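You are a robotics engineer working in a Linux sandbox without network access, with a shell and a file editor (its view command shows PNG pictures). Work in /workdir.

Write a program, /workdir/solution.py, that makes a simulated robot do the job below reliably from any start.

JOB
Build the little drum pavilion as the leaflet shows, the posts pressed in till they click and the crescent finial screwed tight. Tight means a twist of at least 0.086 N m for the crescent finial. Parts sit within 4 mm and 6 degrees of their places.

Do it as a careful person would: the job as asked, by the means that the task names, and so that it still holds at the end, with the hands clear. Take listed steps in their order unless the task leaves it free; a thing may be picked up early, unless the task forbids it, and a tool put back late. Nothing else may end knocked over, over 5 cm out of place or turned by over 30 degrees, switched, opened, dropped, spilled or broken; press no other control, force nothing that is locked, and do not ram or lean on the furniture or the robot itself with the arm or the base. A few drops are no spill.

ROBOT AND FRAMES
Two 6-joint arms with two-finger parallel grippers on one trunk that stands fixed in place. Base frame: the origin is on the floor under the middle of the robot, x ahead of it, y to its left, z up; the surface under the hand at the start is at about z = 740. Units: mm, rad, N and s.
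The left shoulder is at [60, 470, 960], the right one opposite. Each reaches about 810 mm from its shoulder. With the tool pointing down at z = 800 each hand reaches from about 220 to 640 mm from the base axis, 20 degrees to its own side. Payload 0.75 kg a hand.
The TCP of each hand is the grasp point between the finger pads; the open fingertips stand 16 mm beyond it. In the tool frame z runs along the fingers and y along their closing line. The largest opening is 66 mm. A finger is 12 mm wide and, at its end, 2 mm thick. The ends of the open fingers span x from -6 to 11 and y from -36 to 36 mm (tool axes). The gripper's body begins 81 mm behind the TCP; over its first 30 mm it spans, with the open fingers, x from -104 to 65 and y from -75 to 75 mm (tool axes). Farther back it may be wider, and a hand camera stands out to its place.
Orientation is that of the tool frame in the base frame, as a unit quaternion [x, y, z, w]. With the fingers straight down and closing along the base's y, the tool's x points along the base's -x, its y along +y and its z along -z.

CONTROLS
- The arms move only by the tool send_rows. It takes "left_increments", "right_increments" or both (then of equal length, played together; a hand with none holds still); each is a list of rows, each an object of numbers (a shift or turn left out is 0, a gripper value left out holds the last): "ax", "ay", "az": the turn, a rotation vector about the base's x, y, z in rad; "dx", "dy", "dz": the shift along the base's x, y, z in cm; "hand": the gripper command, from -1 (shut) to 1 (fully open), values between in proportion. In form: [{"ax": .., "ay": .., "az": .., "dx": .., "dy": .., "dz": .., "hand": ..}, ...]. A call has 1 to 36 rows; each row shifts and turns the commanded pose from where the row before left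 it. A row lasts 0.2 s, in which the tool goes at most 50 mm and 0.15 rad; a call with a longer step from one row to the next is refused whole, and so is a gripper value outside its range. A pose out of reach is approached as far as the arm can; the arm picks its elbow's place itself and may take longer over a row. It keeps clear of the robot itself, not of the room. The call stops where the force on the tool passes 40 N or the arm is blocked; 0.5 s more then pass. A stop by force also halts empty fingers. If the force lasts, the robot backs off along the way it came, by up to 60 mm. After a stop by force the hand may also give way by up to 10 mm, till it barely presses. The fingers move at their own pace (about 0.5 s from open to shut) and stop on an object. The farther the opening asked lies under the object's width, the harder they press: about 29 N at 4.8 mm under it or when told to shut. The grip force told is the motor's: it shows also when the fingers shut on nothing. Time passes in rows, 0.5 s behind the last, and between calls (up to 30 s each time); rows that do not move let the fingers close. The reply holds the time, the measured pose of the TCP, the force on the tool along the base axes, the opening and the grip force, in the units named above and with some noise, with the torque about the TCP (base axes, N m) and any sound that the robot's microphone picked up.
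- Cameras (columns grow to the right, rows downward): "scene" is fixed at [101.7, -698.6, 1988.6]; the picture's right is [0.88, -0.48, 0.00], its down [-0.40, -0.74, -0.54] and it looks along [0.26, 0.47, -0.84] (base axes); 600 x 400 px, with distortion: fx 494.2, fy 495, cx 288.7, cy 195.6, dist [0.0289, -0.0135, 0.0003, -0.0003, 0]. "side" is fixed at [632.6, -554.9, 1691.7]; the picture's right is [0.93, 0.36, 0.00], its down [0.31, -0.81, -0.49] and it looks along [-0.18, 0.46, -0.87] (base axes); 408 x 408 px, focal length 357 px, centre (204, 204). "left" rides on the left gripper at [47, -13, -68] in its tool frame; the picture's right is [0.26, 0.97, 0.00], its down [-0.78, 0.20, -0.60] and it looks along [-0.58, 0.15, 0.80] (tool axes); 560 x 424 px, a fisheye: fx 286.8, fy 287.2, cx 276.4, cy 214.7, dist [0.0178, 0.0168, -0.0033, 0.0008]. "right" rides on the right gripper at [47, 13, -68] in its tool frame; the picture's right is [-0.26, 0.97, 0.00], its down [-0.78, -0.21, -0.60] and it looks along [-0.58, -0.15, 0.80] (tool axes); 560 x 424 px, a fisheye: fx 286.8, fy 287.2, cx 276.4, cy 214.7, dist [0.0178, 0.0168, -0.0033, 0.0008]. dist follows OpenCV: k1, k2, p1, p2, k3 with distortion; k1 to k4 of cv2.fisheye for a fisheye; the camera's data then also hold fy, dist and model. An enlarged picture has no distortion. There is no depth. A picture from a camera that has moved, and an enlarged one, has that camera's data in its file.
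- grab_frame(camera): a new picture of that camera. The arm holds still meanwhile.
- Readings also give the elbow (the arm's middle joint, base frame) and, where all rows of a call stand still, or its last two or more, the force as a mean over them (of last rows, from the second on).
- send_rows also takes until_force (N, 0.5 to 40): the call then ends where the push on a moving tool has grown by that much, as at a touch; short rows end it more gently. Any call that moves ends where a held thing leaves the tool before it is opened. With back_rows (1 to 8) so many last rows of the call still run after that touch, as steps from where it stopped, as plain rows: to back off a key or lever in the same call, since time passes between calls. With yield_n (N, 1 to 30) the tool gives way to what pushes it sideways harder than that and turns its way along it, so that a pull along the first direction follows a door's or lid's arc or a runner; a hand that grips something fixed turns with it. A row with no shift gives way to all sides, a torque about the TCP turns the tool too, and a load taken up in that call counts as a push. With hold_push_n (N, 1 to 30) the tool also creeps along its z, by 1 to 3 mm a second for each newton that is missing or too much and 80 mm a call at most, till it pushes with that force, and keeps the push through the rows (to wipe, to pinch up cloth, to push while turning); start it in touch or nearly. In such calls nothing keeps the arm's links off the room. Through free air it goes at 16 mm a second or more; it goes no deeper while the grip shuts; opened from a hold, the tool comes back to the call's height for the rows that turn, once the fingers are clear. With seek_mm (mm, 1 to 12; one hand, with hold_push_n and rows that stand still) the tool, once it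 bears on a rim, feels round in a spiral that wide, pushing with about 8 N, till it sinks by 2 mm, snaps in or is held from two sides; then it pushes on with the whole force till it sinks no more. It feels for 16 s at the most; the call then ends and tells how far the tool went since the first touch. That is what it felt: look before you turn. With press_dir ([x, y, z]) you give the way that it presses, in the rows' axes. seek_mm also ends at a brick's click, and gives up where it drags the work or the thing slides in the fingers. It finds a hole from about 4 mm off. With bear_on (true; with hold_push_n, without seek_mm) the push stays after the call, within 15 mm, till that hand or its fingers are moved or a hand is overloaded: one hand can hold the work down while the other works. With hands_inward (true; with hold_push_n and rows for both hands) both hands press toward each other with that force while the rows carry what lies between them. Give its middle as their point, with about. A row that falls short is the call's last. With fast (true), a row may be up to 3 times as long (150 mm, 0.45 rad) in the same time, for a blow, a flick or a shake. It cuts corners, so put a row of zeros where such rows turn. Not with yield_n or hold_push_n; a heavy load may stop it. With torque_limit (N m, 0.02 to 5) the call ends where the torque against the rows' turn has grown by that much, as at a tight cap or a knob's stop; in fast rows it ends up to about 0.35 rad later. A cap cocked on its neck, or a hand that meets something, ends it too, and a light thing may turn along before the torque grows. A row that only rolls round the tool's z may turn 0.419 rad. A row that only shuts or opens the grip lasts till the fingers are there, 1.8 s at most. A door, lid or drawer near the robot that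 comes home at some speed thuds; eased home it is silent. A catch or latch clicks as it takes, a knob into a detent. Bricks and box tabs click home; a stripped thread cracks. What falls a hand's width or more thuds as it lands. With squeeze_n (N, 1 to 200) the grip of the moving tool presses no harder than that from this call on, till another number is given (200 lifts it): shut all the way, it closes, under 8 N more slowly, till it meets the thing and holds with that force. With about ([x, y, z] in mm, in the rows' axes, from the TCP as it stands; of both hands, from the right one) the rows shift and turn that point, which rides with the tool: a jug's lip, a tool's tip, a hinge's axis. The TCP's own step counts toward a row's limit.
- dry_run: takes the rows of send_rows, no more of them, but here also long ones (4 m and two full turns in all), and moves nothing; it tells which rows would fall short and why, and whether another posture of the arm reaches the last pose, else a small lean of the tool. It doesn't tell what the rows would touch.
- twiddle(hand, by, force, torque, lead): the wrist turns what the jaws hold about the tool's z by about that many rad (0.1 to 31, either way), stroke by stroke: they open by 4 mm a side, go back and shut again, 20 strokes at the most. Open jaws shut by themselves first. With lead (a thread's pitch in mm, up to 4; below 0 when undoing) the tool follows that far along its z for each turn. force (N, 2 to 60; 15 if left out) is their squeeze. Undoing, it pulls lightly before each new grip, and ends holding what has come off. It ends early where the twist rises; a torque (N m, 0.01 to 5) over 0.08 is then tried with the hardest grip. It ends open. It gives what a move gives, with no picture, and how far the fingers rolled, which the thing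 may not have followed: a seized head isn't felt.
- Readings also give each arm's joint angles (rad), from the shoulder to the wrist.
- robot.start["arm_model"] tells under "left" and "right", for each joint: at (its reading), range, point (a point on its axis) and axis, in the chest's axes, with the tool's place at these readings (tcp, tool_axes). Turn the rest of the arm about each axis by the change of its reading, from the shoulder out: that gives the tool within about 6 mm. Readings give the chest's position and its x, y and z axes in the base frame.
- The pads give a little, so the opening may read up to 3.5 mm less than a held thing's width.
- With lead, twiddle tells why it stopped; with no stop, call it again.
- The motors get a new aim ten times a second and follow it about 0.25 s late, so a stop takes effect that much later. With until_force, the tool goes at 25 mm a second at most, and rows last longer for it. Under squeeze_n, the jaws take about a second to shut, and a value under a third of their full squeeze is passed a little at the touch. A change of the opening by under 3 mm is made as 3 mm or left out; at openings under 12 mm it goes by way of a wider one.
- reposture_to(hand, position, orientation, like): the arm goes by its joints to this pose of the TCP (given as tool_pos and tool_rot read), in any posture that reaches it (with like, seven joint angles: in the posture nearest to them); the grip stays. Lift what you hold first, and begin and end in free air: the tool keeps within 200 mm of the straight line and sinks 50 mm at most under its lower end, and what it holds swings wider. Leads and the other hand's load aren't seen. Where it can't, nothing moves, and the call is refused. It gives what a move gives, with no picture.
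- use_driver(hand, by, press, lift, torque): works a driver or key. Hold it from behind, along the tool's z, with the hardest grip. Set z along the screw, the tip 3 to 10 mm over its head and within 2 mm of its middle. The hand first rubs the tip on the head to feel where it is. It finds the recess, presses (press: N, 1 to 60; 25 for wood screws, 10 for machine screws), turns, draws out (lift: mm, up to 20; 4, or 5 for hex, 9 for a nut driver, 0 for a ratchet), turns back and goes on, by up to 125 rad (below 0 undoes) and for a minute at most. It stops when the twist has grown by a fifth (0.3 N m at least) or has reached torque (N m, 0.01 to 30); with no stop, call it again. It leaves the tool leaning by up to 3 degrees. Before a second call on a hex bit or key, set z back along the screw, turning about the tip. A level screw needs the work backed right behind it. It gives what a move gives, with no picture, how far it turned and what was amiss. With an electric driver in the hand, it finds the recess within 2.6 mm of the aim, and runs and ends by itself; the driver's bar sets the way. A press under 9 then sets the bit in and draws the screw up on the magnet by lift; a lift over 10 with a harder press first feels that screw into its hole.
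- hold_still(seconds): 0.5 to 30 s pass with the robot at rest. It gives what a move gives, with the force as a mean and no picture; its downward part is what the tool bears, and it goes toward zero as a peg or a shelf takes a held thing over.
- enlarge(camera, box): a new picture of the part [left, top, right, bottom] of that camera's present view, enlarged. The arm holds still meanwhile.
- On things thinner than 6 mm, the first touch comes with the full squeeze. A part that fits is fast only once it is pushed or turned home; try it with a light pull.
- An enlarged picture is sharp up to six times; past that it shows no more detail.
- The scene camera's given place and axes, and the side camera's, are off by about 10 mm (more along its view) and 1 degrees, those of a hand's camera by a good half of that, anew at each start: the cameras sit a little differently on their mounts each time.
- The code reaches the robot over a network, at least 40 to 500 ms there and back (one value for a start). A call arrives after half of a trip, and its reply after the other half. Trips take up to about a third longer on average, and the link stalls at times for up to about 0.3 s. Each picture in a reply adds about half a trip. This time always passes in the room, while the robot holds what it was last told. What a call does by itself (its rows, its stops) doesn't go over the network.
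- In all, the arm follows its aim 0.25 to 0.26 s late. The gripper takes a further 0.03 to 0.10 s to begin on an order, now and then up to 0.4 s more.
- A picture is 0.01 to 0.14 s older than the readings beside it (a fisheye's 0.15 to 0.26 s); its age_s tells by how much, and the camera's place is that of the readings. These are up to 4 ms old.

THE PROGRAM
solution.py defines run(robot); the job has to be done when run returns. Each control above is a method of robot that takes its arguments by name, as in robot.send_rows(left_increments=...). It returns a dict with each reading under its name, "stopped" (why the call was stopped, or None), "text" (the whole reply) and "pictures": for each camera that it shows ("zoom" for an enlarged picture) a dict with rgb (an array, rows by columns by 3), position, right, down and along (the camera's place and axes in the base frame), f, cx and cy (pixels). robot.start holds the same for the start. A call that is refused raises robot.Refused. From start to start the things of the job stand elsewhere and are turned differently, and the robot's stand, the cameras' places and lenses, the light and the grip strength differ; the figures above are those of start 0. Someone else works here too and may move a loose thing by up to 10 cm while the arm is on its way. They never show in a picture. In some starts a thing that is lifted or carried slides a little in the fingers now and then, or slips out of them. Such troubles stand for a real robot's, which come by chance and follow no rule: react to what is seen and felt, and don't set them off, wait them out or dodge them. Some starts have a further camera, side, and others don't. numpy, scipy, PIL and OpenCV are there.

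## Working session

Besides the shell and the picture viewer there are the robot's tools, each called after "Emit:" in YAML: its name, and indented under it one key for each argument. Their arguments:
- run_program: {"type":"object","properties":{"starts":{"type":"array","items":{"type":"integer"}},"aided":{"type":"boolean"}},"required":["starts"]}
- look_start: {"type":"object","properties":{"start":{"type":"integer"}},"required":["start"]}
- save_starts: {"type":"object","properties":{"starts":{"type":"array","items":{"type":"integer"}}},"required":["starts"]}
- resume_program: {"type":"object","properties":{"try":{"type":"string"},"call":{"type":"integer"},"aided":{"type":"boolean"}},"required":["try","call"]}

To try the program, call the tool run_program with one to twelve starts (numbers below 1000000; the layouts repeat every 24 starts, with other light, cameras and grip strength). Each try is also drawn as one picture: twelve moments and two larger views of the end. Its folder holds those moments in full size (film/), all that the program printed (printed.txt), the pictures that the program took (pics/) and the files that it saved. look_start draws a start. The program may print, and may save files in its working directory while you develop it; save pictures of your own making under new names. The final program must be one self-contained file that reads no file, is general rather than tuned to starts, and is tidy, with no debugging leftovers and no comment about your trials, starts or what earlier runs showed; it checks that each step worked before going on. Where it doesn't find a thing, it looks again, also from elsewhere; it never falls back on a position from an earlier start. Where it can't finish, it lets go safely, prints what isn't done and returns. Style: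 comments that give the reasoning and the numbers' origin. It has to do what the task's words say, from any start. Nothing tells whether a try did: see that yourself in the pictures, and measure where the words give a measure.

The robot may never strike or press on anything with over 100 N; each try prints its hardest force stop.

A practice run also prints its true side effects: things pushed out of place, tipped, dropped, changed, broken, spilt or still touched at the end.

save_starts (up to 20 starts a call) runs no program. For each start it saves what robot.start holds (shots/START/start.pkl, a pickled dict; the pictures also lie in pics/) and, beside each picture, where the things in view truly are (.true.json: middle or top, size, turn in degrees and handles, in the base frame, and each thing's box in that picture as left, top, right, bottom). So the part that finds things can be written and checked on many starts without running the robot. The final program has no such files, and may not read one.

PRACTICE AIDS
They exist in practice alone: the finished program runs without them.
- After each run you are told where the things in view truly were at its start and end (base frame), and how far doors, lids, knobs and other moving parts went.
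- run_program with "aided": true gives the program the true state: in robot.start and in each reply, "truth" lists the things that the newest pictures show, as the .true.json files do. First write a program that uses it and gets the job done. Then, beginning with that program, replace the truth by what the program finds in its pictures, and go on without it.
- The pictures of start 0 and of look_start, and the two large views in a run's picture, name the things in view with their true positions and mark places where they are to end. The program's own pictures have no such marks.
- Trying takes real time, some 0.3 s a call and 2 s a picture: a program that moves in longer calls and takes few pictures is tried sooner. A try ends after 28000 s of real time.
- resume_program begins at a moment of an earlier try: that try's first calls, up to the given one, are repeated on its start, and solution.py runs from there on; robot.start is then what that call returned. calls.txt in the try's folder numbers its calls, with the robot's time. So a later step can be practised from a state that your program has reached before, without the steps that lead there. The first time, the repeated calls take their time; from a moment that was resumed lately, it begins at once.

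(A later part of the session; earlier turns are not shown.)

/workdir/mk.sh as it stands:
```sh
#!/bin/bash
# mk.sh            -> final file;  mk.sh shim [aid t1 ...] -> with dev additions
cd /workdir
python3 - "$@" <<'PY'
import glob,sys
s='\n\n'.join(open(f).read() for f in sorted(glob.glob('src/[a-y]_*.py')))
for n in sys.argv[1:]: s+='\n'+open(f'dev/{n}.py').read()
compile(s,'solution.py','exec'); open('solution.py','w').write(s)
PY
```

```bash
cd /workdir && sed -n 900,1400p solution.py
```

```text
        near_ends = np.maximum(0, [(q[1] - 1) / 0.06, (1.1 - q[2]) / 0.4, (0.8 - q[2]) / 0.12,
                                   (0.6 - q[4]) / 0.25, (q[4] - 1.8) / 0.12, (abs(q[5]) - 2.5) / 0.2])
        return near_ends @ near_ends + 0.3 * q[3] ** 2 + 0.1 * q[5] ** 2

    def bodies(self, q=None):
        """The hand and the forearm as (shape, pose)."""
        tool = self.pose if q is None else self.pose_at(q)
        wrist = self.stand @ links(self.hand, (self.q if q is None else q) + self.offsets.value)[3]
        return [(hand_shape(self.hand, round(self.opening)), tool), (FOREARM_SHAPE, wrist)]

    def snap(self, points=None, border=14):
        """A picture by the hand's camera, enlarged as far as these points of the room stay in it."""
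        if points is None:
            reply = self.robot.grab_frame(camera=self.hand)
        else:
            size = self.lens.size
            pixels = self.lens.project(apply(inv(self.eye().pose), points)).clip(0, size)
            half = np.clip(np.ptp(pixels, axis=0).max() / 2 + border, size[0] / 12, size[1] / 2)  # sharp up to 6 times
            middle = np.clip((pixels.min(0) + pixels.max(0)) / 2, half, size - half)
            box = [int(value) for value in (*(middle - half), *(middle + half))]
            reply = self.robot.enlarge(camera=self.hand, box=box)
        self.listen(reply)
        self.belief.loosen(self.play, PLAY)
        return Picture(reply["pictures"][self.hand if points is None else "zoom"])

    def anchor(self):
        """Commands the pose that the arm has, with no push left in it, and tells whether that was accepted.
        Rows are relative and let the command stray; this call is absolute."""
        q = self.q - self.lag(self.q, 0)
        pose = forward(self.hand, q)
        with suppress(self.robot.Refused):  # as it is near the other arm
            self.read(self.robot.reposture_to(hand=self.hand, position=pose[:3, 3].tolist(),
                                              orientation=Rotation.from_matrix(pose[:3, :3]).as_quat().tolist(),
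                                              like=np.insert(q, 2, 0).tolist()))
            self.command = q
        self.aim, self.owed = self.q, np.zeros(3)
        return self.command is q

    def send(self, commands, opening=None, **options):
        """Sends commands for the joints as rows of the tool's pose."""
        rows, start, load = [], self.q, self.held
        self.shut = self.shut if opening is None else opening == 0
        for q in commands:
            before, after = forward(self.hand, self.command), forward(self.hand, q)
            turn, shift = six(after @ inv(before))[:3], after[:3, 3] - before[:3, 3] + self.owed
            count = int(max(norm(turn) / 0.149, norm(shift) / 49.5)) + 1  # just under a row's limits
            row = dict(zip(("ax", "ay", "az", "dx", "dy", "dz"), (np.r_[turn, shift / 10] / count).tolist()))
            rows += [row if opening is None else {**row, "hand": 2 * opening / WIDE_OPEN - 1}] * count
            self.command, self.owed = q, np.zeros(3)
        for first in range(0, len(rows), 36):
            reply = self.robot.send_rows(**{self.hand + "_increments": rows[first:first + 36]}, **options)
            self.read(reply)
            if self.held and ("left the tool" in reply["text"] or self.opening < 0.3 * self.held.kind.width):
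                self.held.lose()
                self.held = None
            if reply["stopped"] or "out of reach" in reply["text"]:
                self.command = self.q
                self.anchor()
                raise Stopped(f"the {self.hand} arm was stopped: {reply['stopped'] or 'out of reach'}")
        self.belief.loosen(self.offsets, np.eye(6) * (0.04 * DEG) ** 2 * norm(self.q - start))
        if self.held is not load:
            raise Setback(f"the {load.kind.name} slipped out of the fingers")

    def lag(self, q, sense):
        """Readings less commands at these joint angles, after each joint turned in this sense (1 or -1)."""
        slopes = jacobian(self.hand, q)
        back = 120 * forward(self.hand, q)[:3, 2]  # the hand's weight lies about that far behind the fingertips
        lever = -slopes[5] + np.cross(slopes[:3].T, back)[:, 2]
        return SAG * lever - sense * (FRICTION + LOAD_FRICTION * np.abs(lever))

    def follow(self, path, opening=None, rest=1, **options):
        """Leads the joints' readings through the path, each command ahead by its joint's lag.
        rest is the number of still rows at the end, in which the arm settles."""
        commands = []
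        for q in path:
            self.sense = np.where(np.abs(q - self.aim) > 1e-4, np.sign(q - self.aim), self.sense)
            ready = self.aim - self.lag(self.aim, self.sense)
            if not commands and np.abs(ready - self.command).max() > 0.004:
                commands.append(ready)  # first take up the friction, so that all joints set off together
            commands.append(q - self.lag(q, self.sense))
            self.aim = q
        self.send(commands + commands[-1:] * rest, opening, **options)

    def learn_lag(self):
        """After a move through free air: a share of its error, such as a load's sag, is made up in the next."""
        self.owed = 0.3 * (forward(self.hand, self.aim) - forward(self.hand, self.q))[:3, 3].clip(-8, 8)

    def line(self, end, step, start=None):
        """Joint angles along the straight way to a tool pose, about step mm apart."""
        start = self.pose_at(self.aim) if start is None else start
        way = six(inv(start) @ end)
        count = int(np.hypot(norm(way[3:]), 200 * norm(way[:3])) / step) + 1
        return [self.reach(between(start, end, (k + 1) / count)) for k in range(count)]

    def move(self, end, step):
        self.follow(self.line(end, step))
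        self.learn_lag()

    def set_opening(self, opening, **options):
        self.send([self.command], opening, **options)

    def wait(self, seconds):
        self.read(self.robot.hold_still(seconds=seconds))

    def relax(self):
        """Takes all push off: the commands go to the middle of the friction around where the joints are."""
        if not self.anchor():
            self.send([self.q - self.lag(self.q, 0)])


# ---------------------------------------------------------------------------
# The bench: looking at things, and getting about between them
# ---------------------------------------------------------------------------
def raised(pose, height):
    return at(z=height) @ pose


class Bench:
    def __init__(self, robot):
        self.robot, self.belief = robot, Belief()
        self.things, self.fixed = [], []  # fixed: parts that have become one with their carrier
        self.arms = [Arm(robot, self.belief, hand) for hand in HANDS]

    def other(self, arm):
        return self.arms[arm is self.arms[0]]

    @property
    def free_arms(self):
        return [arm for arm in self.arms if not arm.held]

    def add(self, kind, carrier=None, pose=np.eye(4)):
        self.things.append(Thing(self.belief, kind, carrier, pose))
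        return self.things[-1]

    def obstacles(self, *but):
        return [(thing.shape, thing.pose) for thing in self.things if thing.known and thing not in but] + FURNITURE

    def screens(self, arm, but=None):
        """All that may hide a thing from the arm's camera, as Outline takes it."""
        back = inv(arm.eye().pose)
        screens = [(finger_shape(round(arm.opening)), back @ arm.pose, 1.0)]
        screens += [(shape, back @ pose, 2.0) for shape, pose in self.other(arm).bodies()]
        # Base and trays are shrunk a little, or they would hide the lower edges of what lies on them.
        return screens + [(thing.shape, back @ thing.pose, 0.8 if thing.kind.depth else -0.3)
                          for thing in self.things if thing.known and thing is not but]

    def calibrate_camera(self, arm):
        """The open fingers are always in view, and show how the camera sits on the hand."""
        shape = finger_shape(round(arm.opening, 1))
        for points in (None, apply(arm.pose, shape.points)):
            picture = arm.snap(points)
            guess, covariance = self.belief.expect(arm.eye(), arm.place())
            fit = Fit(picture, shape, guess, 2 * covariance)
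            if fit.support > 0.5:
                self.belief.learn(arm.eye, arm.place, fit.pose, fit.weight, fit.pull)

    def match(self, arm, picture, thing, shape=None):
        """Looks for the thing where it is believed to be, then within its slack. Tells whether it was seen."""
        guess, covariance = self.belief.expect(arm.eye(), thing.place())
        shape, screens = shape or thing.shape, self.screens(arm, thing)[:3 if shape else None]
        fit = Fit(picture, shape, guess, 2 * covariance + spread(0.1, 0.15), screens)
        # A right fit has most of its outline on edges; by chance, about half of one lies on some.
        if fit.support < 0.85 or fit.surprise > 4:
            loose = Fit(picture, shape, guess, 3 * covariance + thing.slack(), screens)
            if loose.support > 0.6 and (loose.support > fit.support + 0.1 or fit.surprise > 4):
                self.belief.loosen(thing.where, thing.slack())
                fit = loose
        if fit.support < 0.55 or fit.count < 25:
            return False
        self.belief.learn(arm.eye, thing.place, fit.pose, fit.weight, fit.pull)
        return True

    def look_at(self, arm, thing):
        return self.match(arm, arm.snap(thing.corners), thing)

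    @staticmethod
    def room(arm, q, obstacles, opening):
        """How far the hand, its load and the forearm are from everything at these joint angles."""
        (_, tool), forearm = arm.bodies(q)
        moving = [(hand_shape(arm.hand, round(opening)), tool), forearm]
        if arm.held:
            moving.append((arm.held.shape, tool @ arm.held.where.value))
        return min(clearance(shape, pose, obstacles, min(30, apply(pose, shape.corners)[:, 2].min() - TABLE))
                   for shape, pose in moving)

    def route(self, arm, start, goal, opening):
        """A path for the joints: straight if that is free, else over the top, and drawn in toward the shoulder."""
        obstacles = self.obstacles(arm.held) + self.other(arm).bodies()
        ends = [(arm.pose_at(q)[:3, 3], self.room(arm, q, obstacles, opening)) for q in (start, goal)]
        lowest, best = min(point[2] for point, _ in ends), (-np.inf, None)
        for rise, pull in sorted(product((0, 30, 60, 100, 140, 190, 250, 310), (0, 70, 150)), key=sum):
            vias = [self.lifted(arm, q, max(0, lowest + rise - point[2]), pull)
                    for q, (point, _) in zip((start, goal), ends)]
            path, margin = self.paced(arm, [start, *vias, goal]), np.inf
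            for q in [q for a, b in zip([start] + path, path) for q in ((a + b) / 2, b)]:
                here = arm.pose_at(q)[:3, 3]
                # Fast moves stray by up to 20 mm; less is asked near the ends, where the pace is slow.
                wanted = min(22, *(room - 2 + 0.2 * norm(here - point) for point, room in ends))
                margin = min(margin, self.room(arm, q, obstacles, opening) - wanted)
                if margin <= best[0]:
                    break
            if margin >= 0:
                return path
            best = max(best, (margin, path), key=lambda option: option[0])
        if best[0] < -14:  # that leaves under 8 of the 22 mm
            raise Setback(f"no free way for the {arm.hand} arm")
        return best[1]

    @staticmethod
    def lifted(arm, q, rise, pull):
        """The joints with the tool higher by rise, and nearer the shoulder by pull or by what the reach demands."""
        pose = raised(forward(arm.hand, q), rise)
        wrist = pose[:3, 3] - WRIST * pose[:3, 2] - SHOULDER[arm.hand]
        span, out = max(585, norm(wrist - rise * UP)), norm(wrist[:2])  # 585: 20 mm short of a straight arm
        allowed = min(max(out - pull, min(out, 220)), np.sqrt(max(span ** 2 - wrist[2] ** 2, 1)))
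        result = inverse(arm.hand, at(*wrist[:2] * (allowed / out - 1)) @ pose)
        return q if result is None else result.clip(JOINT_LOW, JOINT_HIGH)

    @staticmethod
    def paced(arm, corners):
        """Rows along straight lines in the joints, at about 3/4 of the allowed pace, setting off and ending gently."""
        fine = np.vstack([np.linspace(a, b, 8) for a, b in zip(corners, corners[1:])])
        poses = [forward(arm.hand, q) for q in fine]
        steps = np.array([six(inv(a) @ b) for a, b in zip(poses, poses[1:])])
        sizes = np.max([norm(steps[:, :3], axis=1) / 0.13, norm(steps[:, 3:], axis=1) / 36,
                        np.abs(np.diff(fine, axis=0)).max(1) / 0.2], 0)
        marks = np.r_[0, np.cumsum(sizes + 1e-9)]
        count = int(marks[-1]) + 3
        pace = np.minimum(1, np.minimum(np.arange(count) + 1, count - np.arange(count)) / 3)
        return list(np.array([np.interp(np.cumsum(pace) / pace.sum() * marks[-1], marks, joint) for joint in fine.T]).T)

    def go(self, arm, pose, opening=None):
        """A move through free air. If the other arm is in the way, that is parked first."""
        goal, other = arm.reach(pose), self.other(arm)
        if min(clearance(*body, other.bodies(), 70) for body in arm.bodies(goal)) < 60:
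            self.park(other)
        arm.follow(self.route(arm, arm.aim, goal, max(arm.opening, opening or 0)), opening, rest=2)
        arm.learn_lag()

    @staticmethod
    def viewpoint(arm, point, distance, heading, tilt):
        """The tool pose that has the point at this distance in the camera's free view, just past the fingertips."""
        pose = pointing(heading, tilt)
        sight = MOUNT[arm.hand][:3, 3] + distance * unit(np.array([-0.35, 0.12 * SIDE[arm.hand], 0.93]))
        return at(*(point - apply(pose, sight))) @ pose

    def face(self, arm, points, tools=(), but=None):
        """Brings the arm to where it sees these points from the side.

        The other arm may be going to work there with these tool poses: then the two cameras are to look
        across each other, since each measures poorly along its own line of sight.
        """
        worker, middle = self.other(arm), points.mean(0)
        working = [body for tool in tools for height in (0, 50)
                   for body in worker.bodies(self.lifted(worker, worker.reach(tool), height, 0))] or worker.bodies()
        obstacles = self.obstacles(worker.held)
        blinds = self.obstacles(worker.held, but) + working[:2]
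        other_sight = unit(middle - (working[0][1] @ worker.mount.value)[:3, 3])
        outward = np.arctan2(*(middle - SHOULDER[arm.hand])[1::-1])

        def cost(pose):
            """An open view counts most, then crossed lines of sight, looking down by 30 degrees, and nearness."""
            if arm.strain(pose) > 3:
                return np.inf
            hand, eye = hand_shape(arm.hand, WIDE_OPEN), (pose @ arm.mount.value)[:3, 3]
            sight = unit(middle - eye)
            if clearance(hand, pose, obstacles) < 30 or clearance(hand, pose, working, 70) < 70:
                return np.inf
            hidden = ~arm.lens.shows(arm.lens.project(apply(inv(pose @ arm.mount.value), points)), 25)
            for shape, place in blinds + [(finger_shape(WIDE_OPEN), pose)]:
                local = apply(inv(place), np.vstack([eye, points]))
                for solid in shape.solids:
                    hidden |= solid.entry(local[0], local[1:], 1.0) < 0.97
            return (0.5 * arm.strain(pose) + 6 * hidden.mean() + 3 * (sight @ other_sight) ** 2
                    + 2 * (sight[2] + 0.5) ** 2 + norm(middle - eye) / 200)

        options = [self.viewpoint(arm, middle, distance, outward + turn * DEG, tilt * DEG) for distance, turn, tilt
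                   in product((220, 280, 340), range(-60, 61, 15), (10, 25, 40, 50))]
        costs = [cost(pose) for pose in options]
        if min(costs) < cost(arm.pose_at(arm.aim)) - 0.5:
            self.go(arm, options[np.argmin(costs)], WIDE_OPEN)
        elif arm.opening < WIDE_OPEN - 3 and cost(arm.pose) < np.inf:
            arm.set_opening(WIDE_OPEN)

    def park(self, arm):
        """To its own side, and higher than the finished pavilion, whose top is at 1003 mm."""
        side = SIDE[arm.hand]
        self.go(arm, pointing(-side * 20 * DEG, 0, (350, side * 300, 1070)), None if arm.held else WIDE_OPEN)

    def wake(self):
        """Gives each arm a known command, and measures its camera's mount."""
        for arm in self.arms:
            arm.anchor()
            self.park(arm)
            arm.anchor()
            self.calibrate_camera(arm)


# ---------------------------------------------------------------------------
# Finding things whose place isn't known
# ---------------------------------------------------------------------------
# Three overlapping squares (middle, half width) cover the table as far as the arms reach.
LEFT_AREA, MIDDLE_AREA, RIGHT_AREA = (((460, y), 200) for y in (320, 0, -280))


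class Finder(Bench):
    def overview(self, arm, area, turn=0.0):
        """A picture of the area from high above, turned by this much from the way out from the shoulder."""
        middle, reach = np.r_[area[0], TABLE], area[1]
        heading = np.arctan2(*(middle - SHOULDER[arm.hand])[1::-1]) + turn
        poses = [self.viewpoint(arm, middle, 260 + 1.4 * reach, heading, tilt * DEG) for tilt in range(-15, 31, 5)]
        self.go(arm, min(poses, key=lambda pose: arm.strain(pose) + 20 * (1 + pose[2, 2])), WIDE_OPEN)
        return arm.snap(middle + np.array(circle(reach + 50, 0)))

    def whole(self, thing):
        """The thing's shape with all that it carries, less the beaters, which may lean any way."""
        shape = thing.shape
        for other in self.things:
            if other.carrier is thing and other.kind is not BEATER:
                shape = shape.joined(self.whole(other), other.where.value)
        return shape

    def seek(self, arm, picture, thing, area):
        """Scans the picture for a lost thing. A find counts once an enlarged picture bears it out."""
        kind, shape, eye = thing.kind, self.whole(thing), arm.eye().pose
        rise = 4 if kind.depth else 0  # a part may lie on the table or on a tray, which is 8 mm thick
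        rest = at(*-kind.shape.middle[:2], TABLE + rise - shape.points[:, 2].min())
        found = scan(picture, eye, shape, rest, 2 * np.pi / kind.twins if kind.twins else 0, *area)
        screens, obstacles = self.screens(arm), self.obstacles()

        def suppose(pose):
            """Height and lean are known from the table."""
            covariance = thing.in_room(spread((kind.wobble, kind.wobble, 20), (40, 40, rise + 0.05)), pose)
            self.belief.reset(thing.where, pose, covariance)

        def fit_in(view, pose):
            """The scan has put the outline within a step of the truth."""
            suppose(pose)
            guess, covariance = self.belief.expect(arm.eye(), thing.place())
            outline = Outline(picture, shape, guess, border=-200)
            slopes = (outline.slopes() / outline.scale[:, None, None]).reshape(-1, 6)
            covariance = inv(inv(2 * covariance) + slopes.T @ slopes * 2 / len(slopes) / shape.coarseness ** 2)
            return Fit(view, shape, guess, covariance, screens)

        def merit(fit):
            """2 for a perfect fit. One that is mostly hidden proves nothing."""
            return (fit.support + fit.weakest) * (fit.outline.exposed > 0.55)

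        poses = []  # the eight best that differ from each other and don't lie inside something else
        for cost, pose in sorted(found, key=lambda item: item[0])[:200]:
            new = all(norm(apply(pose - other, shape.corners), axis=1).max() > 4 * shape.coarseness for other in poses)
            if cost < 0.7 and len(poses) < 8 and new and all(
                    other.gap(apply(inv(place) @ pose, kind.shape.middle)) > -3 for other, place in obstacles):
                poses.append(pose)
        rough = sorted(((fit_in(picture, pose), pose) for pose in poses), key=lambda item: -merit(item[0]))
        for first, pose in rough[:3]:
            if merit(first) > 0.7:
                enlarged = arm.snap(apply(eye @ first.pose, shape.corners))
                # The search is random, so it is made thrice. The scan can't tell which way the crescent faces.
                yaws = np.arange(0, 180, 15) * DEG if kind is FINIAL else np.zeros(3)
                fit, pose = max(((fit_in(enlarged, each), each) for each in (pose @ at(yaw=yaw) for yaw in yaws)),
                                key=lambda item: merit(item[0]))
                suppose(pose)
                # Two thirds of it must show, and it mustn't be another of its kind that is known already.
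                if fit.support > 0.66 and merit(fit) > 1.35 and fit.surprise < 5 and all(
                        norm((eye @ fit.pose - other.pose)[:3, 3]) > 15 for other in self.things + self.fixed
                        if other.kind is kind and other.known):
                    self.belief.learn(arm.eye, thing.place, fit.pose, fit.weight, fit.pull)
                    thing.lost = False
                    return

    def survey(self, area, things, turn=0.0, arm=None):
        """Looks for those of the things that are lost in one area."""
        things = [thing for thing in things if thing.lost]
        if not things:
            return
        arm = arm or min(self.free_arms, key=lambda each: norm(area[0] - SHOULDER[each.hand][:2]))
        picture = self.overview(arm, area, turn)
        for thing in things:
            self.seek(arm, picture, thing, area)
        for tray, thing in product(self.things, things):
            if tray.kind is TRAY and tray.known and thing.kind.depth and thing.known:
                self.ground(thing, tray)

    def ground(self, thing, tray):
        """Height and lean are seen poorly from high above, but a part that is well over the tray lies flat on it."""
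        local = inv(tray.pose) @ thing.pose
        if (np.abs(local[:3, 3]) < (115, 145, 9)).all() and lean_of(local) < 8 * DEG:
            self.belief.learn(tray.place, thing.place, at(*local[:2, 3], 0, yaw_of(local)),
                              inv(spread((0.3, 0.3, 1000), (1000, 1000, 0.5))))

    def find_lost(self, things):
        """Looks near where each thing was (it may have been moved by 10 cm), then all over, from three sides."""
        if not any(thing.lost for thing in things):
            return
        for arm in self.arms:
            self.park(arm)
        seen_before = [thing for thing in things if thing.lost and thing.pose[0, 3] > 0]
        areas = [(thing.pose[:2, 3], 150) for thing in seen_before]
        for turn, area in product((0, 40 * DEG, -40 * DEG), areas + [LEFT_AREA, MIDDLE_AREA, RIGHT_AREA]):
            with suppress(Setback):
                self.survey(area, things, turn)
        for thing in things:
            if thing.lost:
                raise Defeat(f"the {thing.kind.name} is nowhere to be seen")


# ---------------------------------------------------------------------------
# Handling: choosing a grip, picking up, lining up by sight, lowering, letting go
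# ---------------------------------------------------------------------------
TILTS = np.arange(0, 56, 5) * DEG  # of the hand from upright; any more, and its camera would near the table
STANDOFF = 45  # the hand comes in and leaves over this length, along its fingers
FULL_SQUEEZE = 200  # lifts the limit on the grip
HOVER = 5  # the gap under a part while it is lined up


def grip_pose(kind, point, heading, tilt):
    """The tool's pose in the part's frame."""
    return pointing(heading, tilt, point) @ at(*(kind.deep * UP - PAD))


def twins_of(kind):
    """The turns that leave a part looking the same. The drum is also round about its x."""
    count = kind.twins or 24
    rolls = np.arange(0, 360, 15) * DEG if kind is DRUM else (0,)
    return np.array([at(yaw=2 * np.pi * k / count) @ frame((roll, 0, 0)) for k in range(count) for roll in rolls])


class Handler(Finder):
    @staticmethod
    def hold_cost(arm, tool, opening, obstacles, least=-1, limit=np.inf):
        """How bad it is to have the hand there and to come and go: by the arm's strain, the room left,
        and how far the fingers' closing line is from level."""
        poses, strain = [tool, tool @ at(z=-STANDOFF), raised(tool, 25)], 0
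        for pose in poses:
            strain = max(strain, arm.strain(pose))
            if strain >= limit:
                return np.inf
        hand = hand_shape(arm.hand, opening)
        rooms = np.array([min(clearance(hand, pose, [obstacle], 16) for pose in poses) for obstacle in obstacles])
        # A gap of 9 mm costs 1, a touch 5; a closing line that slopes by 17 degrees costs 1.
        return strain + np.sum(((16 - rooms) / 7) ** 2) + 12 * tool[2, 1] ** 2 if rooms.min() > least else np.inf

    def best_hold(self, arm, tools, opening, obstacles, least=-1, limit=np.inf):
        """The least hold_cost of these tool poses, if it is under the limit, and which of them has it."""
        best = (np.inf, 0)
        for k in np.argsort([arm.strain(tool) for tool in tools]):
            best = min(best, (self.hold_cost(arm, tools[k], opening, obstacles, least, min(limit, best[0])), k))
        return best

    def takings(self, thing):
        """The ways to take a part where it is, best first: (cost, arm, grip, the grip and all its twins)."""
        kind, obstacles, options = thing.kind, self.obstacles(thing), []
        for arm, point, heading, tilt in product(self.arms, kind.grips, kind.headings, TILTS):
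            grips = twins_of(kind) @ grip_pose(kind, point, heading, tilt)
            cost, k = self.best_hold(arm, thing.pose @ grips, kind.opening, obstacles)
            if cost < np.inf:  # the nearer to its foot a part is held, the less it swivels in the fingers
                options.append((cost + norm(point) / 40 + 3 * (tilt - 10 * DEG) ** 2, arm, grips[k], grips))
        return sorted(options, key=lambda option: option[0])

    def choose_grip(self, thing, seat):
        """The arm and the grip that suit both where the part is and its seat."""
        least, choice, obstacles = np.inf, None, self.obstacles(thing)
        for cost, arm, grip, grips in self.takings(thing):
            cost += self.best_hold(arm, seat @ grips, thing.kind.opening, obstacles, limit=least - cost)[0]
            if cost < least:
                least, choice = cost, (arm, grip)
        if not choice:
            (thing.carrier or thing).lose()  # so it is measured afresh
            raise Setback(f"no grip for the {thing.kind.name}")
        return choice

    def grasp(self, thing, seat):
        """Closes in on the part, looking at each stop, and shuts the fingers on it."""
        kind = thing.kind
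        arm, grip = self.choose_grip(thing, seat)
        arm.anchor()
        far = next(back for back in (100, 75, STANDOFF) if arm.strain(thing.pose @ grip @ at(z=-back)) < np.inf)
        self.go(arm, thing.pose @ grip @ at(z=-far), kind.opening)
        for stop, back in enumerate((STANDOFF, STANDOFF / 2, 0, 0, 0)):
            seen = self.look_at(arm, thing) or self.look_at(arm, thing)
            # The fingers hide more and more of it. From the last stops on, the width that they close on is the check.
            if not seen and stop < max(1, 3 - thing.misses):
                thing.misses += 1  # one in a rack has most likely gone along with the tray
                (thing.carrier if thing.carrier and thing.misses < 3 else thing).lose()
                raise Setback(f"the {kind.name} isn't where it was")
            if norm(six(inv(arm.pose) @ thing.pose @ grip)[3:] / (1.2, 0.8, 1.2)) < 1:  # as near as the arm gets
                break
            if back and self.hold_cost(arm, thing.pose @ grip, kind.opening, self.obstacles(thing), -3) == np.inf:
                raise Setback(f"the {kind.name} needs another grip")
            arm.move(thing.pose @ grip @ at(z=-back), 16 if back == STANDOFF else 8)
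        self.pinch(arm, thing, kind.width)
        return arm

    def pinch(self, arm, thing, width):
        """Shuts the fingers and checks the width; the pads give by up to 3.5 mm."""
        arm.set_opening(0, squeeze_n=FULL_SQUEEZE)
        if not max(width - 4, 0.3 * width) < arm.opening < width + 2:
            self.belief.loosen(thing.where, thing.slack())
            raise Setback(f"the fingers didn't close on the {thing.kind.name}")
        if thing.carrier:
```

```bash
cd /workdir && sed -n 1400,1929p solution.py
```

```text
        if thing.carrier:
            self.belief.loosen(thing.carrier.where, thing.carrier.slack() / 100)
        arm.held, arm.taken_from = thing, thing.pose
        thing.hang_on(arm)
        self.belief.loosen(thing.where, spread(0.5, 0.6) + thing.slack() / 8)

    def regrip(self, arm, seat, grip, width):
        """Takes hold again of the part that stands in its seat between the open fingers."""
        for _ in range(4):
            if close(arm.pose, seat.thing.pose @ grip, 1.6, 5):
                break
            arm.move(seat.thing.pose @ grip, 4)
            self.look_at(arm, seat.thing)
        self.pinch(arm, seat.thing, width)

    def pick(self, thing, seat):
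        arm = self.grasp(thing, seat)
        arm.move(raised(arm.pose_at(arm.aim), max(25, thing.kind.depth + 8)), 5)
        return arm

    def choose_twin(self, arm, seat):
        """Of the frames that the held part may be given, takes the one that suits the arm best at the seat."""
        thing, twins = arm.held, twins_of(arm.held.kind)
        tools = seat @ inv(thing.where.value @ twins)
        cost, k = self.best_hold(arm, tools, thing.kind.opening, self.obstacles(thing), -3)
        if cost == np.inf:
            raise Setback(f"the {thing.kind.name} can't be put in as it is held")
        thing.hang_on(arm, twins[k])

    @staticmethod
    def tool_for(arm, pose):
        """The pose to ask of the arm so that what it holds has this one."""
        return pose @ inv(arm.held.where.value) @ inv(arm.play.value)

    @staticmethod
    def miss(thing, pose):
        """How far the part's foot is off the pose: sideways, upward, and its lean."""
        off = inv(pose) @ thing.pose
        foot = thing.shape.points[thing.shape.points[:, 2] < thing.shape.points[:, 2].min() + 1]
        if thing.kind is FINIAL or not thing.kind.twins:
            foot = foot.mean(0, keepdims=True)
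        shifts = apply(off, foot) - foot
        return norm(shifts[:, :2], axis=1).max(), shifts[:, 2].max(), lean_of(off)

    def watch(self, seat, order=1):
        """Both cameras measure the part and its carrier, each in one picture. Tells whether the part was seen."""
        thing, seen = seat.thing, []
        self.belief.loosen(thing.where, thing.slack() / 400)
        for arm in self.arms[::order]:
            picture = arm.snap(np.vstack([seat.points, thing.corners]))
            seen.append([self.match(arm, picture, each) for each in (seat.carrier, thing)])
        carrier_seen, thing_seen = np.any(seen, 0)
        if not carrier_seen:
            (seat.carrier.carrier or seat.carrier).lose()
            raise Setback(f"the {seat.carrier.kind.name} isn't where it was")
        return thing_seen

    def line_up(self, arm, seat):
        """Brings the held part just over its seat. The arm comes to rest within about 1 mm, so that is asked
        at first, and a little less with each correction."""
        thing, height = arm.held, seat.kind.depth + HOVER
        for attempt in range(7):
            if not self.watch(seat):
                self.belief.loosen(thing.where, 2 * thing.slack())  # it may have slid in the fingers
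                continue
            aside, above, _ = self.miss(thing, raised(seat.pose, height))
            if attempt and aside < 0.7 + 0.4 * attempt and abs(above) < 3:
                return
            arm.move(self.tool_for(arm, raised(seat.pose, height)), 4)
        raise Setback(f"the {thing.kind.name} can't be lined up")

    def enter(self, arm, seat):
        """Lowers the lined-up part by 5 mm past the first touch. The arm is soft, so a part that lands
        on the rim is pressed only lightly; it is then rubbed round in widening circles till it sinks."""
        mouth = self.tool_for(arm, raised(seat.pose, seat.kind.depth - 5))
        arm.follow(arm.line(mouth, 2.5))
        for radius in (1.2, 2.4, None):
            if self.miss(arm.held, seat.pose)[1] < seat.kind.depth - 2.2:
                return True
            if radius:
                loop = circle(radius, 0, sides=10) + [(radius, 0, 0), (0, 0, 0)]
                arm.follow([arm.reach(at(*point) @ mouth) for point in loop])
        return False

    def settle(self, arm, seat):
        """Lowers the part to 1.8 mm below its seat, which makes sure of a light touch."""
        aside = at(*seat.carrier.pose[:3, :3] @ seat.aside)
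        near, home = (self.tool_for(arm, aside @ raised(seat.pose, z)) for z in (min(3, seat.kind.depth - 4), -1.8))
        arm.follow(arm.line(near, 2.5) + arm.line(home, 2.5, near))
        self.belief.loosen(seat.carrier.where, seat.carrier.slack() / 100)

    def insert(self, arm, seat):
        """Carries the held part to its seat and lowers it in, till both cameras agree that it is home."""
        thing = arm.held
        self.choose_twin(arm, seat.pose)
        over = raised(seat.pose, thing.kind.depth)
        self.face(self.other(arm), seat.points, [self.tool_for(arm, over)])
        self.go(arm, self.tool_for(arm, raised(over, 20)))
        for _ in range(3):
            self.line_up(arm, seat)
            if self.enter(arm, seat) or thing.kind.depth < 5:  # a shallow seat guides the part by itself
                self.settle(arm, seat)
            seen = self.watch(seat)
            above = self.miss(thing, seat.pose)[1]
            if thing.clicked or seen and above < np.clip(thing.kind.depth - 2.5, 1.5, 3):
                return
            arm.move(self.tool_for(arm, raised(thing.pose, thing.kind.depth + HOVER - above)), 4)
        raise Setback(f"the {thing.kind.name} doesn't go in")

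    def let_go(self, arm, carrier):
        thing, arm.held = arm.held, None
        thing.hang_on(carrier)
        self.belief.loosen(thing.where, spread(2.5, 1))
        arm.set_opening(thing.kind.opening)

    @staticmethod
    def withdraw(arm):
        arm.move(arm.pose_at(arm.aim) @ at(z=-STANDOFF), 7)

    def set_down(self, arm, pose):
        """Puts the held part down where no close fit is needed."""
        self.go(arm, self.tool_for(arm, raised(pose, 25)))
        arm.follow(arm.line(self.tool_for(arm, raised(pose, -1)), 3))
        self.let_go(arm, None)
        self.withdraw(arm)

    def back_off(self, arm):
        """Gets the hand out of a tight spot: with a part straight up, else back along its fingers."""
        if arm.held and arm.held.clicked:  # it would lift the base
            self.let_go(arm, None)
        if not arm.held and arm.shut:
            arm.set_opening(min(arm.opening + 8, WIDE_OPEN))
        if self.room(arm, arm.q, self.obstacles(arm.held), arm.opening) < 20:
            with suppress(Setback):
                tool = arm.pose_at(arm.aim)
                arm.move(raised(tool, arm.held.kind.depth + 10) if arm.held else tool @ at(z=-STANDOFF), 5)


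# ---------------------------------------------------------------------------
# The job
# ---------------------------------------------------------------------------
TRIES = 5
FACINGS = np.array([-90, -100, -110, -120]) * DEG  # turns of the base that have its front toward the robot
PITCH, DOME_TOP = 0.8, 83.6  # the rod's M5 thread, and where the finial comes to bear in the roof's frame
# Tight is 0.086 N m. The twist read is good to 0.025 N m, so well over that is asked for.
TWIST_WANTED, TWIST_ENOUGH = 0.16, 0.125


class Builder(Handler):
    def __init__(self, robot):
        super().__init__(robot)
        self.base, self.racks, self.drum, self.roof = (self.add(kind) for kind in (BASE, RACKS, DRUM, ROOF))
        self.others = [self.add(kind) for kind in (BEAM, BEAM, DOME, FINIAL)]
        self.tray = self.add(TRAY)
        for kind, pose in RACKED:
            self.add(kind, self.racks, pose)
        self.seats, self.facing = leaflet(self.base, self.roof), None
        self.steps = [("find the parts", self.find_kit), ("keep the drum from rolling", self.chock_drum),
                      ("set the base in reach", self.set_base)]
        for kind, seats in groupby(self.seats, lambda seat: seat.kind):
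            self.steps += [(f"put in a {kind.name}", partial(self.fill, seat)) for seat in seats]
            if kind is POST:  # the clicks jolt the base, and the roof will be in the way
                self.steps.append(("check the parts on the base", partial(self.inspect, DRUM, PLAQUE, BEATER)))
        self.steps += [("screw the finial tight", self.screw),
                       ("check the pavilion", partial(self.inspect, ROOF, PLAQUE, BEATER))]

    def build(self):
        while self.steps:
            self.attempt(*self.steps[0])
            self.steps.pop(0)

    def attempt(self, name, step):
        """Runs a step till it ends without a setback. Whatever has gone missing is sought first."""
        for _ in range(TRIES):
            try:
                if step != self.find_kit:
                    self.find_lost([thing for thing in self.things if thing is not self.tray])
                return step()
            except Setback as setback:
                print(f"{name}: {setback}")
                for arm in self.arms:
                    with suppress(Setback):
                        self.back_off(arm)
        raise Defeat(f"no success in {TRIES} tries")

    def finish(self):
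        """Puts back whatever is still held and takes the hands clear."""
        for arm in self.arms:
            with suppress(Setback, self.robot.Refused):
                self.back_off(arm)
                if arm.held:
                    self.set_down(arm, arm.taken_from)
            with suppress(Setback, self.robot.Refused):
                self.park(arm)

    def find_kit(self):
        """A first look where each thing is likeliest; whatever this misses is then sought everywhere."""
        self.wake()
        for arm, area, things in zip(self.arms, (LEFT_AREA, RIGHT_AREA),
                                     ([self.racks, self.drum], [self.roof, *self.others, self.tray])):
            # The base lies flat at a known height, so it shows each arm's errors and ties the two together.
            self.survey(MIDDLE_AREA, [self.base], arm=arm)
            if self.base.known:
                self.match(arm, self.overview(arm, (self.base.pose[:2, 3], 90)), self.base)
            self.survey(area, things, arm=arm)

    def chock_drum(self):
        """Taking parts from the tray jolts it: a drum that lies near its rim could roll off the table."""
        x, y, _ = (inv(self.racks.pose) @ self.drum.pose)[:3, 3]
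        if not self.drum.carrier and abs(x) < 85 and abs(y) < 115:  # over 40 mm inside the rim
            return
        arm = self.drum.carrier or self.pick(self.drum, self.racks.pose @ CHOCKS)
        self.choose_twin(arm, self.racks.pose @ CHOCKS)
        self.go(arm, self.tool_for(arm, raised(self.racks.pose @ CHOCKS, 70)))
        self.match(arm, arm.snap(), self.racks, self.whole(self.racks))
        self.set_down(arm, self.racks.pose @ CHOCKS)

    # -- the base --------------------------------------------------------------------------------------------
    def best_facing(self, goals):
        """The turn of that pose of the base at which the hands reach the seats best."""
        takings = {thing.kind: self.takings(thing) for thing in {each.kind: each for each in self.things}.values()}

        def effort(goal):
            """A seat out of reach counts 30, ten times an awkward one; of equal turns, the squarest wins."""
            return sum(min([30] + [cost + arm.strain(tool) for cost, arm, _, grips in takings[seat.kind]
                                   for tool in goal @ seat.in_base @ grips[::1 if seat.kind.twins else 2]])
                       for seat in self.seats) + 3 * abs(yaw_of(goal) - FACINGS[0])

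        return yaw_of(min(goals, key=effort))

    def base_way(self, leeway):
        """Poses that bring the base between the trays, facing the robot, where the hands reach every seat.
        There are none if it is within leeway mm, and half as many degrees."""
        start = self.base.pose
        things = [thing for thing in self.things if thing.known and thing.carrier is None and thing is not self.base]
        obstacles = [(thing.shape, thing.pose) for thing in things]
        parts = [(thing.shape, thing.pose) for thing in things if thing.kind.depth]
        # The trays reach 155 mm from their middles, so there is table under the base's middle and well before it.
        # Nearer than 355 mm, the hand with the plaque would touch the robot's own plate.
        x = max(355, np.mean([tray.pose[0, 3] for tray in (self.racks, self.tray) if tray.known]) - 120)

        def goal_for(yaw):
            """Clear of the trays, with room for a hand at the loose parts, and near the middle between the arms."""
            return max((at(x, y, BASE_TOP, yaw) for y in range(-200, 201, 5)),
                       key=lambda pose: clearance(BASE.shape, pose, obstacles, 12)
                       + clearance(BASE.shape, pose, parts, 50) / 8 - abs(pose[1, 3] - 10) / 20)

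        self.facing = self.facing or self.best_facing([goal_for(yaw) for yaw in FACINGS])
        goal = goal_for(self.facing)
        if close(start, goal, leeway, leeway / 2):
            return []
        ways = []  # each shifts it to a pivot, turns it there and shifts it on; the one that rubs least wins
        for share, shift in product((0, 0.3, 0.6, 1), range(-45, 46, 9)):
            pivot = between(goal, start, share)[:3, 3] + (0, shift, 0)
            stops, way = [start, at(*pivot, yaw_of(start)), at(*pivot, self.facing), goal], [start]
            for a, b in zip(stops, stops[1:]):
                step = six(inv(a) @ b)
                count = int(norm(step[:3]) / 0.17 + norm(step[3:]) / 20) + 1
                way += [between(a, b, (k + 1) / count) for k in range(count)]
            rubs = [12 - clearance(BASE.shape, pose, obstacles, 12) for pose in way]
            ways.append((max(rubs) + np.sum(rubs) / 10 + (pivot[0] - x) / 30 + abs(shift) / 30, way))
        return min(ways, key=lambda option: option[0])[1]

    def set_base(self):
        for leeway in (12, 12, 12, 12, 24, 36):  # one grip may not reach all the way, and a tray may block the end
            way = self.base_way(leeway)
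            if not way:
                return
            self.drag_base(way)
        raise Setback("the base doesn't get there")

    def drag_base(self, way):
        """The base is too heavy and too wide to lift. This pinches the bridge between its slots and drags it
        along the way, as far as one grip reaches."""
        base, tilts, options = self.base, np.arange(-30, 51, 10) * DEG, []
        for arm, heading, tilt, roll in product(self.free_arms, BASE.headings, tilts, (0, -0.2, 0.2)):
            # A hand that leans sideways goes deeper, so that its higher finger, 17 mm out, is still in its slot.
            grip = at(z=-4 - 17 * abs(roll)) @ frame((0, roll, 0)) @ grip_pose(BASE, (0, 0, 0), heading, tilt)
            strains = np.array([max(arm.strain(pose @ grip @ at(z=-back)) for back in (0, STANDOFF)) for pose in way])
            count = np.argmax(np.r_[strains, np.inf] > 3)
            if count > 1:
                options.append((strains[:count].max() + 6 * tilt ** 2 + 60 * abs(roll) - count, arm, grip, count))
        if not options:
            raise Setback("the base is out of reach")
        _, arm, grip, count = min(options, key=lambda option: option[0])
        self.park(self.other(arm))
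        self.go(arm, base.pose @ grip @ at(z=-STANDOFF), BASE.opening)
        for back in (20, 17, 0):  # the short second move corrects the aim just over the slots
            if not self.match(arm, arm.snap(), base):
                base.lose()
                raise Setback("the base isn't where it was")
            arm.move(base.pose @ grip @ at(z=-back), 6)
        arm.set_opening(0, squeeze_n=FULL_SQUEEZE)
        if abs(arm.opening - BASE.width) > 4:
            self.belief.loosen(base.where, base.slack())
            raise Setback("the fingers didn't close on the base")
        path = [q for a, b in zip([base.pose] + way[1:], way[1:count]) for q in arm.line(b @ grip, 20, a @ grip)]
        # Arm and fingers give by some 10 mm and 8 degrees before the base slides: what is seen to be missing is added.
        for _ in range(4):
            if not self.pull(arm, path) or count < len(way) or close(base.pose, way[-1], 3, 2):
                break
            path = arm.line(way[-1] @ inv(base.pose) @ arm.pose_at(arm.aim), 5)
        arm.relax()
        if arm.opening > BASE.width + 2:  # the base has pried the grip open; askew, the fingers would jam
            arm.move(base.pose @ grip, 10)
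            arm.relax()
        arm.set_opening(BASE.opening)
        self.withdraw(arm)
        for thing in (self.racks, *self.others):  # it may have brushed them
            self.belief.loosen(thing.where, thing.slack() / 4)
        if not self.match(arm, arm.snap(), base):
            base.lose()
            raise Setback("the base didn't follow")

    def pull(self, arm, path):
        """Moves the hand that holds the base. Tells whether the base is then seen where the hand took it."""
        hold = inv(arm.pose) @ self.base.pose
        try:
            arm.follow(path)
        finally:
            end = arm.pose @ hold
            self.belief.reset(self.base.where, at(*end[:2, 3], BASE_TOP, yaw_of(end)), self.base.slack())
        return self.match(arm, arm.snap(), self.base)

    # -- the parts -------------------------------------------------------------------------------------------
    def fill(self, seat):
        """Puts a part in its seat and checks it: a post by its click, any other by sight once the hand is off."""
        taken = [each.thing for each in self.seats]
        thing = seat.thing = seat.thing or next(t for t in self.things if t.kind is seat.kind and t not in taken)
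        if seat is self.seats[0] and thing.carrier is not self.base:
            self.set_base()  # should someone have moved it, this is the last chance to take it by its slots
        if not thing.clicked:
            self.put_in(thing, seat)
        if thing.clicked:  # it is one with the base now, and shows the cameras where that is
            self.base.shape = self.base.shape.joined(thing.shape, seat.local)
            self.things.remove(thing)
            self.fixed.append(thing)
        elif seat.kind is POST:
            raise Setback("the post didn't click")
        elif not self.watch(seat) and not self.watch(seat):
            thing.lose()
            raise Setback(f"the {seat.kind.name} didn't stay")
        elif not self.sits(seat):
            raise Setback(f"the {seat.kind.name} sits askew")

    def put_in(self, thing, seat):
        """Goes on from wherever the part is: lying about, in a hand, or standing in its hole."""
        arm = thing.carrier if thing.carrier in self.arms else None
        if seat.kind in (BEATER, POST) and norm(self.miss(thing, seat.pose)[:2]) < 6:
            arm = arm or self.grasp(thing, seat.pose)
        else:
            arm = arm or self.pick(thing, seat.pose)
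            self.insert(arm, seat)
        if seat.kind is POST:
            self.press_home(arm, seat)
        elif seat.kind is BEATER:
            self.balance(arm, seat)
        else:
            self.let_go(arm, seat.carrier)
        with suppress(Setback):
            self.withdraw(arm)

    def sits(self, seat):
        """Whether the part is well within the 4 mm and 6 degrees allowed; a beater, whether it stands on its foot.
        One camera can be misled by a wrong edge, so before a no the other has the last word."""
        def within():
            off, middle = inv(seat.pose) @ seat.thing.pose, seat.kind.shape.middle
            lean = np.arccos(min(1, abs(off[0, 0]))) if seat.kind is DRUM else lean_of(off)
            return norm(apply(off, middle) - middle) < 3.2 and lean < (1.5 if seat.kind is BEATER else 4.5) * DEG

        return within() or self.watch(seat, -1) and within()

    def plumb(self, arm, seat, heights, degrees):
        """Rights the held part in its hole, moving it through these heights, till it leans by less than degrees."""
        for _ in range(4):
            for height in heights:
                arm.follow(arm.line(self.tool_for(arm, raised(seat.pose, height)), 2.5))
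            self.belief.loosen(seat.thing.where, seat.thing.slack() / 8)
            self.watch(seat)
            if self.miss(seat.thing, seat.pose)[2] < degrees * DEG:
                return

    def balance(self, arm, seat):
        """A beater is top-heavy and its hole is wide: it stands plumb on its foot, or else creeps over to
        10 degrees. So it is set down lightly, all push is taken off, and the fingers part by a hair first.
        The jolt of letting go may tip it even so; then it is taken again."""
        grip = inv(seat.thing.where.value)
        for attempt in range(10):
            if attempt:
                self.regrip(arm, seat, grip, BEATER.width)
            self.plumb(arm, seat, (3, -0.7), 0.9)
            arm.relax()
            arm.set_opening(BEATER.width + 1.6)
            self.let_go(arm, seat.carrier)
            arm.wait(3)  # it tips slowly
            if not self.watch(seat) or self.sits(seat):
                return

    def press_home(self, arm, seat):
        """The click takes about 15 N, and a weak grip slides down the post at less.
        The post is then taken by its tenon, where the fingertips can push on its shoulder."""
        turn = frame(six(inv(seat.thing.where.value))[:3])
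        self.press(arm, seat, 3)
        if not seat.thing.clicked:
            self.regrip(arm, seat, raised(turn, TENON_GRIP) @ at(*(4 * UP - PAD)), TENON_WIDTH)
            self.press(arm, seat, 9)  # the shoulder lies 8 mm under the grip

    def press(self, arm, seat, slide):
        """Pushes straight down, ever harder, till the post clicks or the fingers have slid that far. Then lets go.
        For the push, each joint is set off by its share of the force."""
        post = seat.thing
        if not post.clicked and self.miss(post, seat.pose)[2] > 1.5 * DEG:  # cocked, it would jam
            self.plumb(arm, seat, (1,), 1.5)
        q = arm.reach(self.tool_for(arm, raised(seat.pose, -0.5)))
        for force in (6, 9, 13, 18, 24):  # push fits are stated to take 6 to 24 N
            if post.clicked or self.miss(post, seat.pose)[1] < -slide:
                break
            arm.follow([q - force * jacobian(arm.hand, q)[5] / STIFFNESS], rest=2)
        arm.relax()
        self.let_go(arm, seat.carrier)
        self.belief.reset(post.where, seat.local, spread(2.5, 1))

    # -- the finial ------------------------------------------------------------------------------------------
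    def plan_strokes(self, finial):
        """The rod is too far out for an upright hand, so a tilted one swings about it.
        Gives the arm, its grip and the angles that a stroke runs through (clockwise from above)."""
        foot, obstacles, options = at(*finial.pose[:3, 3]), self.obstacles(finial), []
        for arm, tilt, swing in product(self.arms, TILTS, (60, 50, 40, 30)):
            grip = grip_pose(FINIAL, FINIAL.grips[0], np.arctan2(*(foot[:3, 3] - SHOULDER[arm.hand])[1::-1]), tilt)
            cost = max(self.hold_cost(arm, foot @ at(yaw=a * DEG) @ grip, FINIAL.opening, obstacles)
                       for a in (swing, 0, -swing))
            options.append((cost + 4 * tilt ** 2 - swing / 20, arm, grip, np.arange(swing, -swing - 1, -5) * DEG))
        cost, *plan = min(options, key=lambda option: option[0])
        if cost == np.inf:
            raise Setback("the finial is out of reach")
        return plan

    def screw(self):
        """Runs the finial down in quick strokes, then tightens it in small steps while the twist is read."""
        seat, roof_seat = self.seats[-1], next(each for each in self.seats if each.kind is ROOF)
        finial, roof = seat.thing, self.roof
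        finial.shape = SPUN_FINIAL
        arm, grip, angles = self.plan_strokes(finial)

        def tool(angle, share=0.0):
            """The roof has play on the beams; with share, the hand eases it back toward their middle."""
            drift = ((roof_seat.pose - roof.pose)[:3, 3] * (1, 1, 0)).clip(-1.5, 1.5)
            return at(*apply(roof.pose, (0, 0, finial.where.value[2, 3])) + share * drift, angle) @ grip

        def twists(enough=np.inf):
            """Turns in steps of 5 degrees and reads the twist, as means of two neighbouring readings."""
            readings = []
            for angle in angles[1:15]:
                arm.follow([arm.reach(tool(angle))], rest=2)
                readings.append(arm.twist)
                if len(readings) > 1 and np.mean(readings[-2:]) > enough:
                    break
            return np.convolve(readings, (0.5, 0.5), "valid")

        def swing_back():
            """Lets go, returns to a stroke's beginning, and measures where the roof and the finial now are."""
            arm.relax()
            arm.set_opening(FINIAL.opening)
            self.belief.loosen(roof.where, spread((0.05, 0.05, 0.7), (1, 1, 0.05)))
            self.belief.loosen(finial.where, spread(0.1, (0.1, 0.1, 0.3)))
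            now = yaw_of(arm.pose_at(arm.aim) @ inv(grip))
            way_back = np.linspace(now, angles[0], int((angles[0] - now) / 0.14) + 2)
            arm.follow([arm.reach(tool(angle)) for angle in way_back])
            arm.learn_lag()
            for each in self.arms:
                picture = each.snap(np.vstack([roof.corners, finial.corners]) if each is arm else seat.points)
                self.match(each, picture, roof)
            if not self.look_at(self.other(arm), finial) and not self.watch(seat):
                raise Setback("the finial can't be seen")
            arm.move(tool(angles[0]), 4)

        self.face(self.other(arm), seat.points, [tool(angle) for angle in (angles[0], 0, angles[-1])], finial)
        self.go(arm, tool(0) @ at(z=-STANDOFF), FINIAL.opening)
        self.watch(seat)
        arm.move(tool(0), 6)
        swing_back()
        idle = twists().mean()  # the joints' own friction, read with open fingers
        turned_by, best = 0.0, []
        for _ in range(60):  # enough for ten turns in the shortest strokes
            swing_back()
            if best and (best[-1] > TWIST_WANTED or sum(twist > TWIST_ENOUGH for twist in best) > 1):
                break
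            # The thread runs free for about six turns. A light grip slips on the nut before it could strip it.
            bearing = turned_by > 2 * np.pi * 6.3
            if not bearing:
                arm.set_opening(0, squeeze_n=20)
                stroke = [arm.reach(tool(angle, k / len(angles))) for k, angle in enumerate(angles)]
                try:
                    arm.follow(stroke, torque_limit=0.12)
                    turned_by += angles[0] - angles[-1]
                except Stopped:
                    swing_back()
                    bearing = finial.where.value[2, 3] < DOME_TOP + 1.5 * PITCH
            if bearing:
                arm.set_opening(0, squeeze_n=FULL_SQUEEZE)
                best.append(twists(idle + TWIST_WANTED).max() - idle)
        else:
            raise Defeat("the finial doesn't get tight")
        print(f"the finial is tight: {max(best):.2f} N m")
        self.withdraw(arm)

    # -- the last look ---------------------------------------------------------------------------------------
    def inspect(self, *kinds):
        """Looks at these parts from two sides, and sets right any that has shifted."""
        for seat in self.seats:
            if seat.kind in kinds:
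                if seat.thing.carrier is seat.carrier:
                    self.belief.loosen(seat.thing.where, spread(2, 0.5))
                    for arm in self.arms:
                        self.face(arm, seat.points, but=seat.thing)
                    if not self.watch(seat) and not self.watch(seat):
                        raise Setback(f"the {seat.kind.name} isn't seen in its place")
                if seat.thing.carrier is not seat.carrier or not self.sits(seat):
                    if seat.kind is ROOF:
                        raise Setback("the roof sits askew")
                    self.fill(seat)


def run(robot):
    builder = Builder(robot)
    try:
        builder.build()
    except Exception as reason:  # whatever went wrong, the hands must let go safely
        print(f"Giving up: {reason}. Not done: " + "; ".join(name for name, _ in builder.steps))
    builder.finish()
```

```bash
cd /workdir && sed -i 's/The scan has put the outline within a step of the truth\./The scan has put the outline within one of its steps of the thing./' src/h_finder.py && ./mk.sh && grep -c -i "truth" solution.py; cp -r src old/src_039; md5sum solution.py
```

```text
0
defac3dea7b6c550838896616d4d10bf  solution.py
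```

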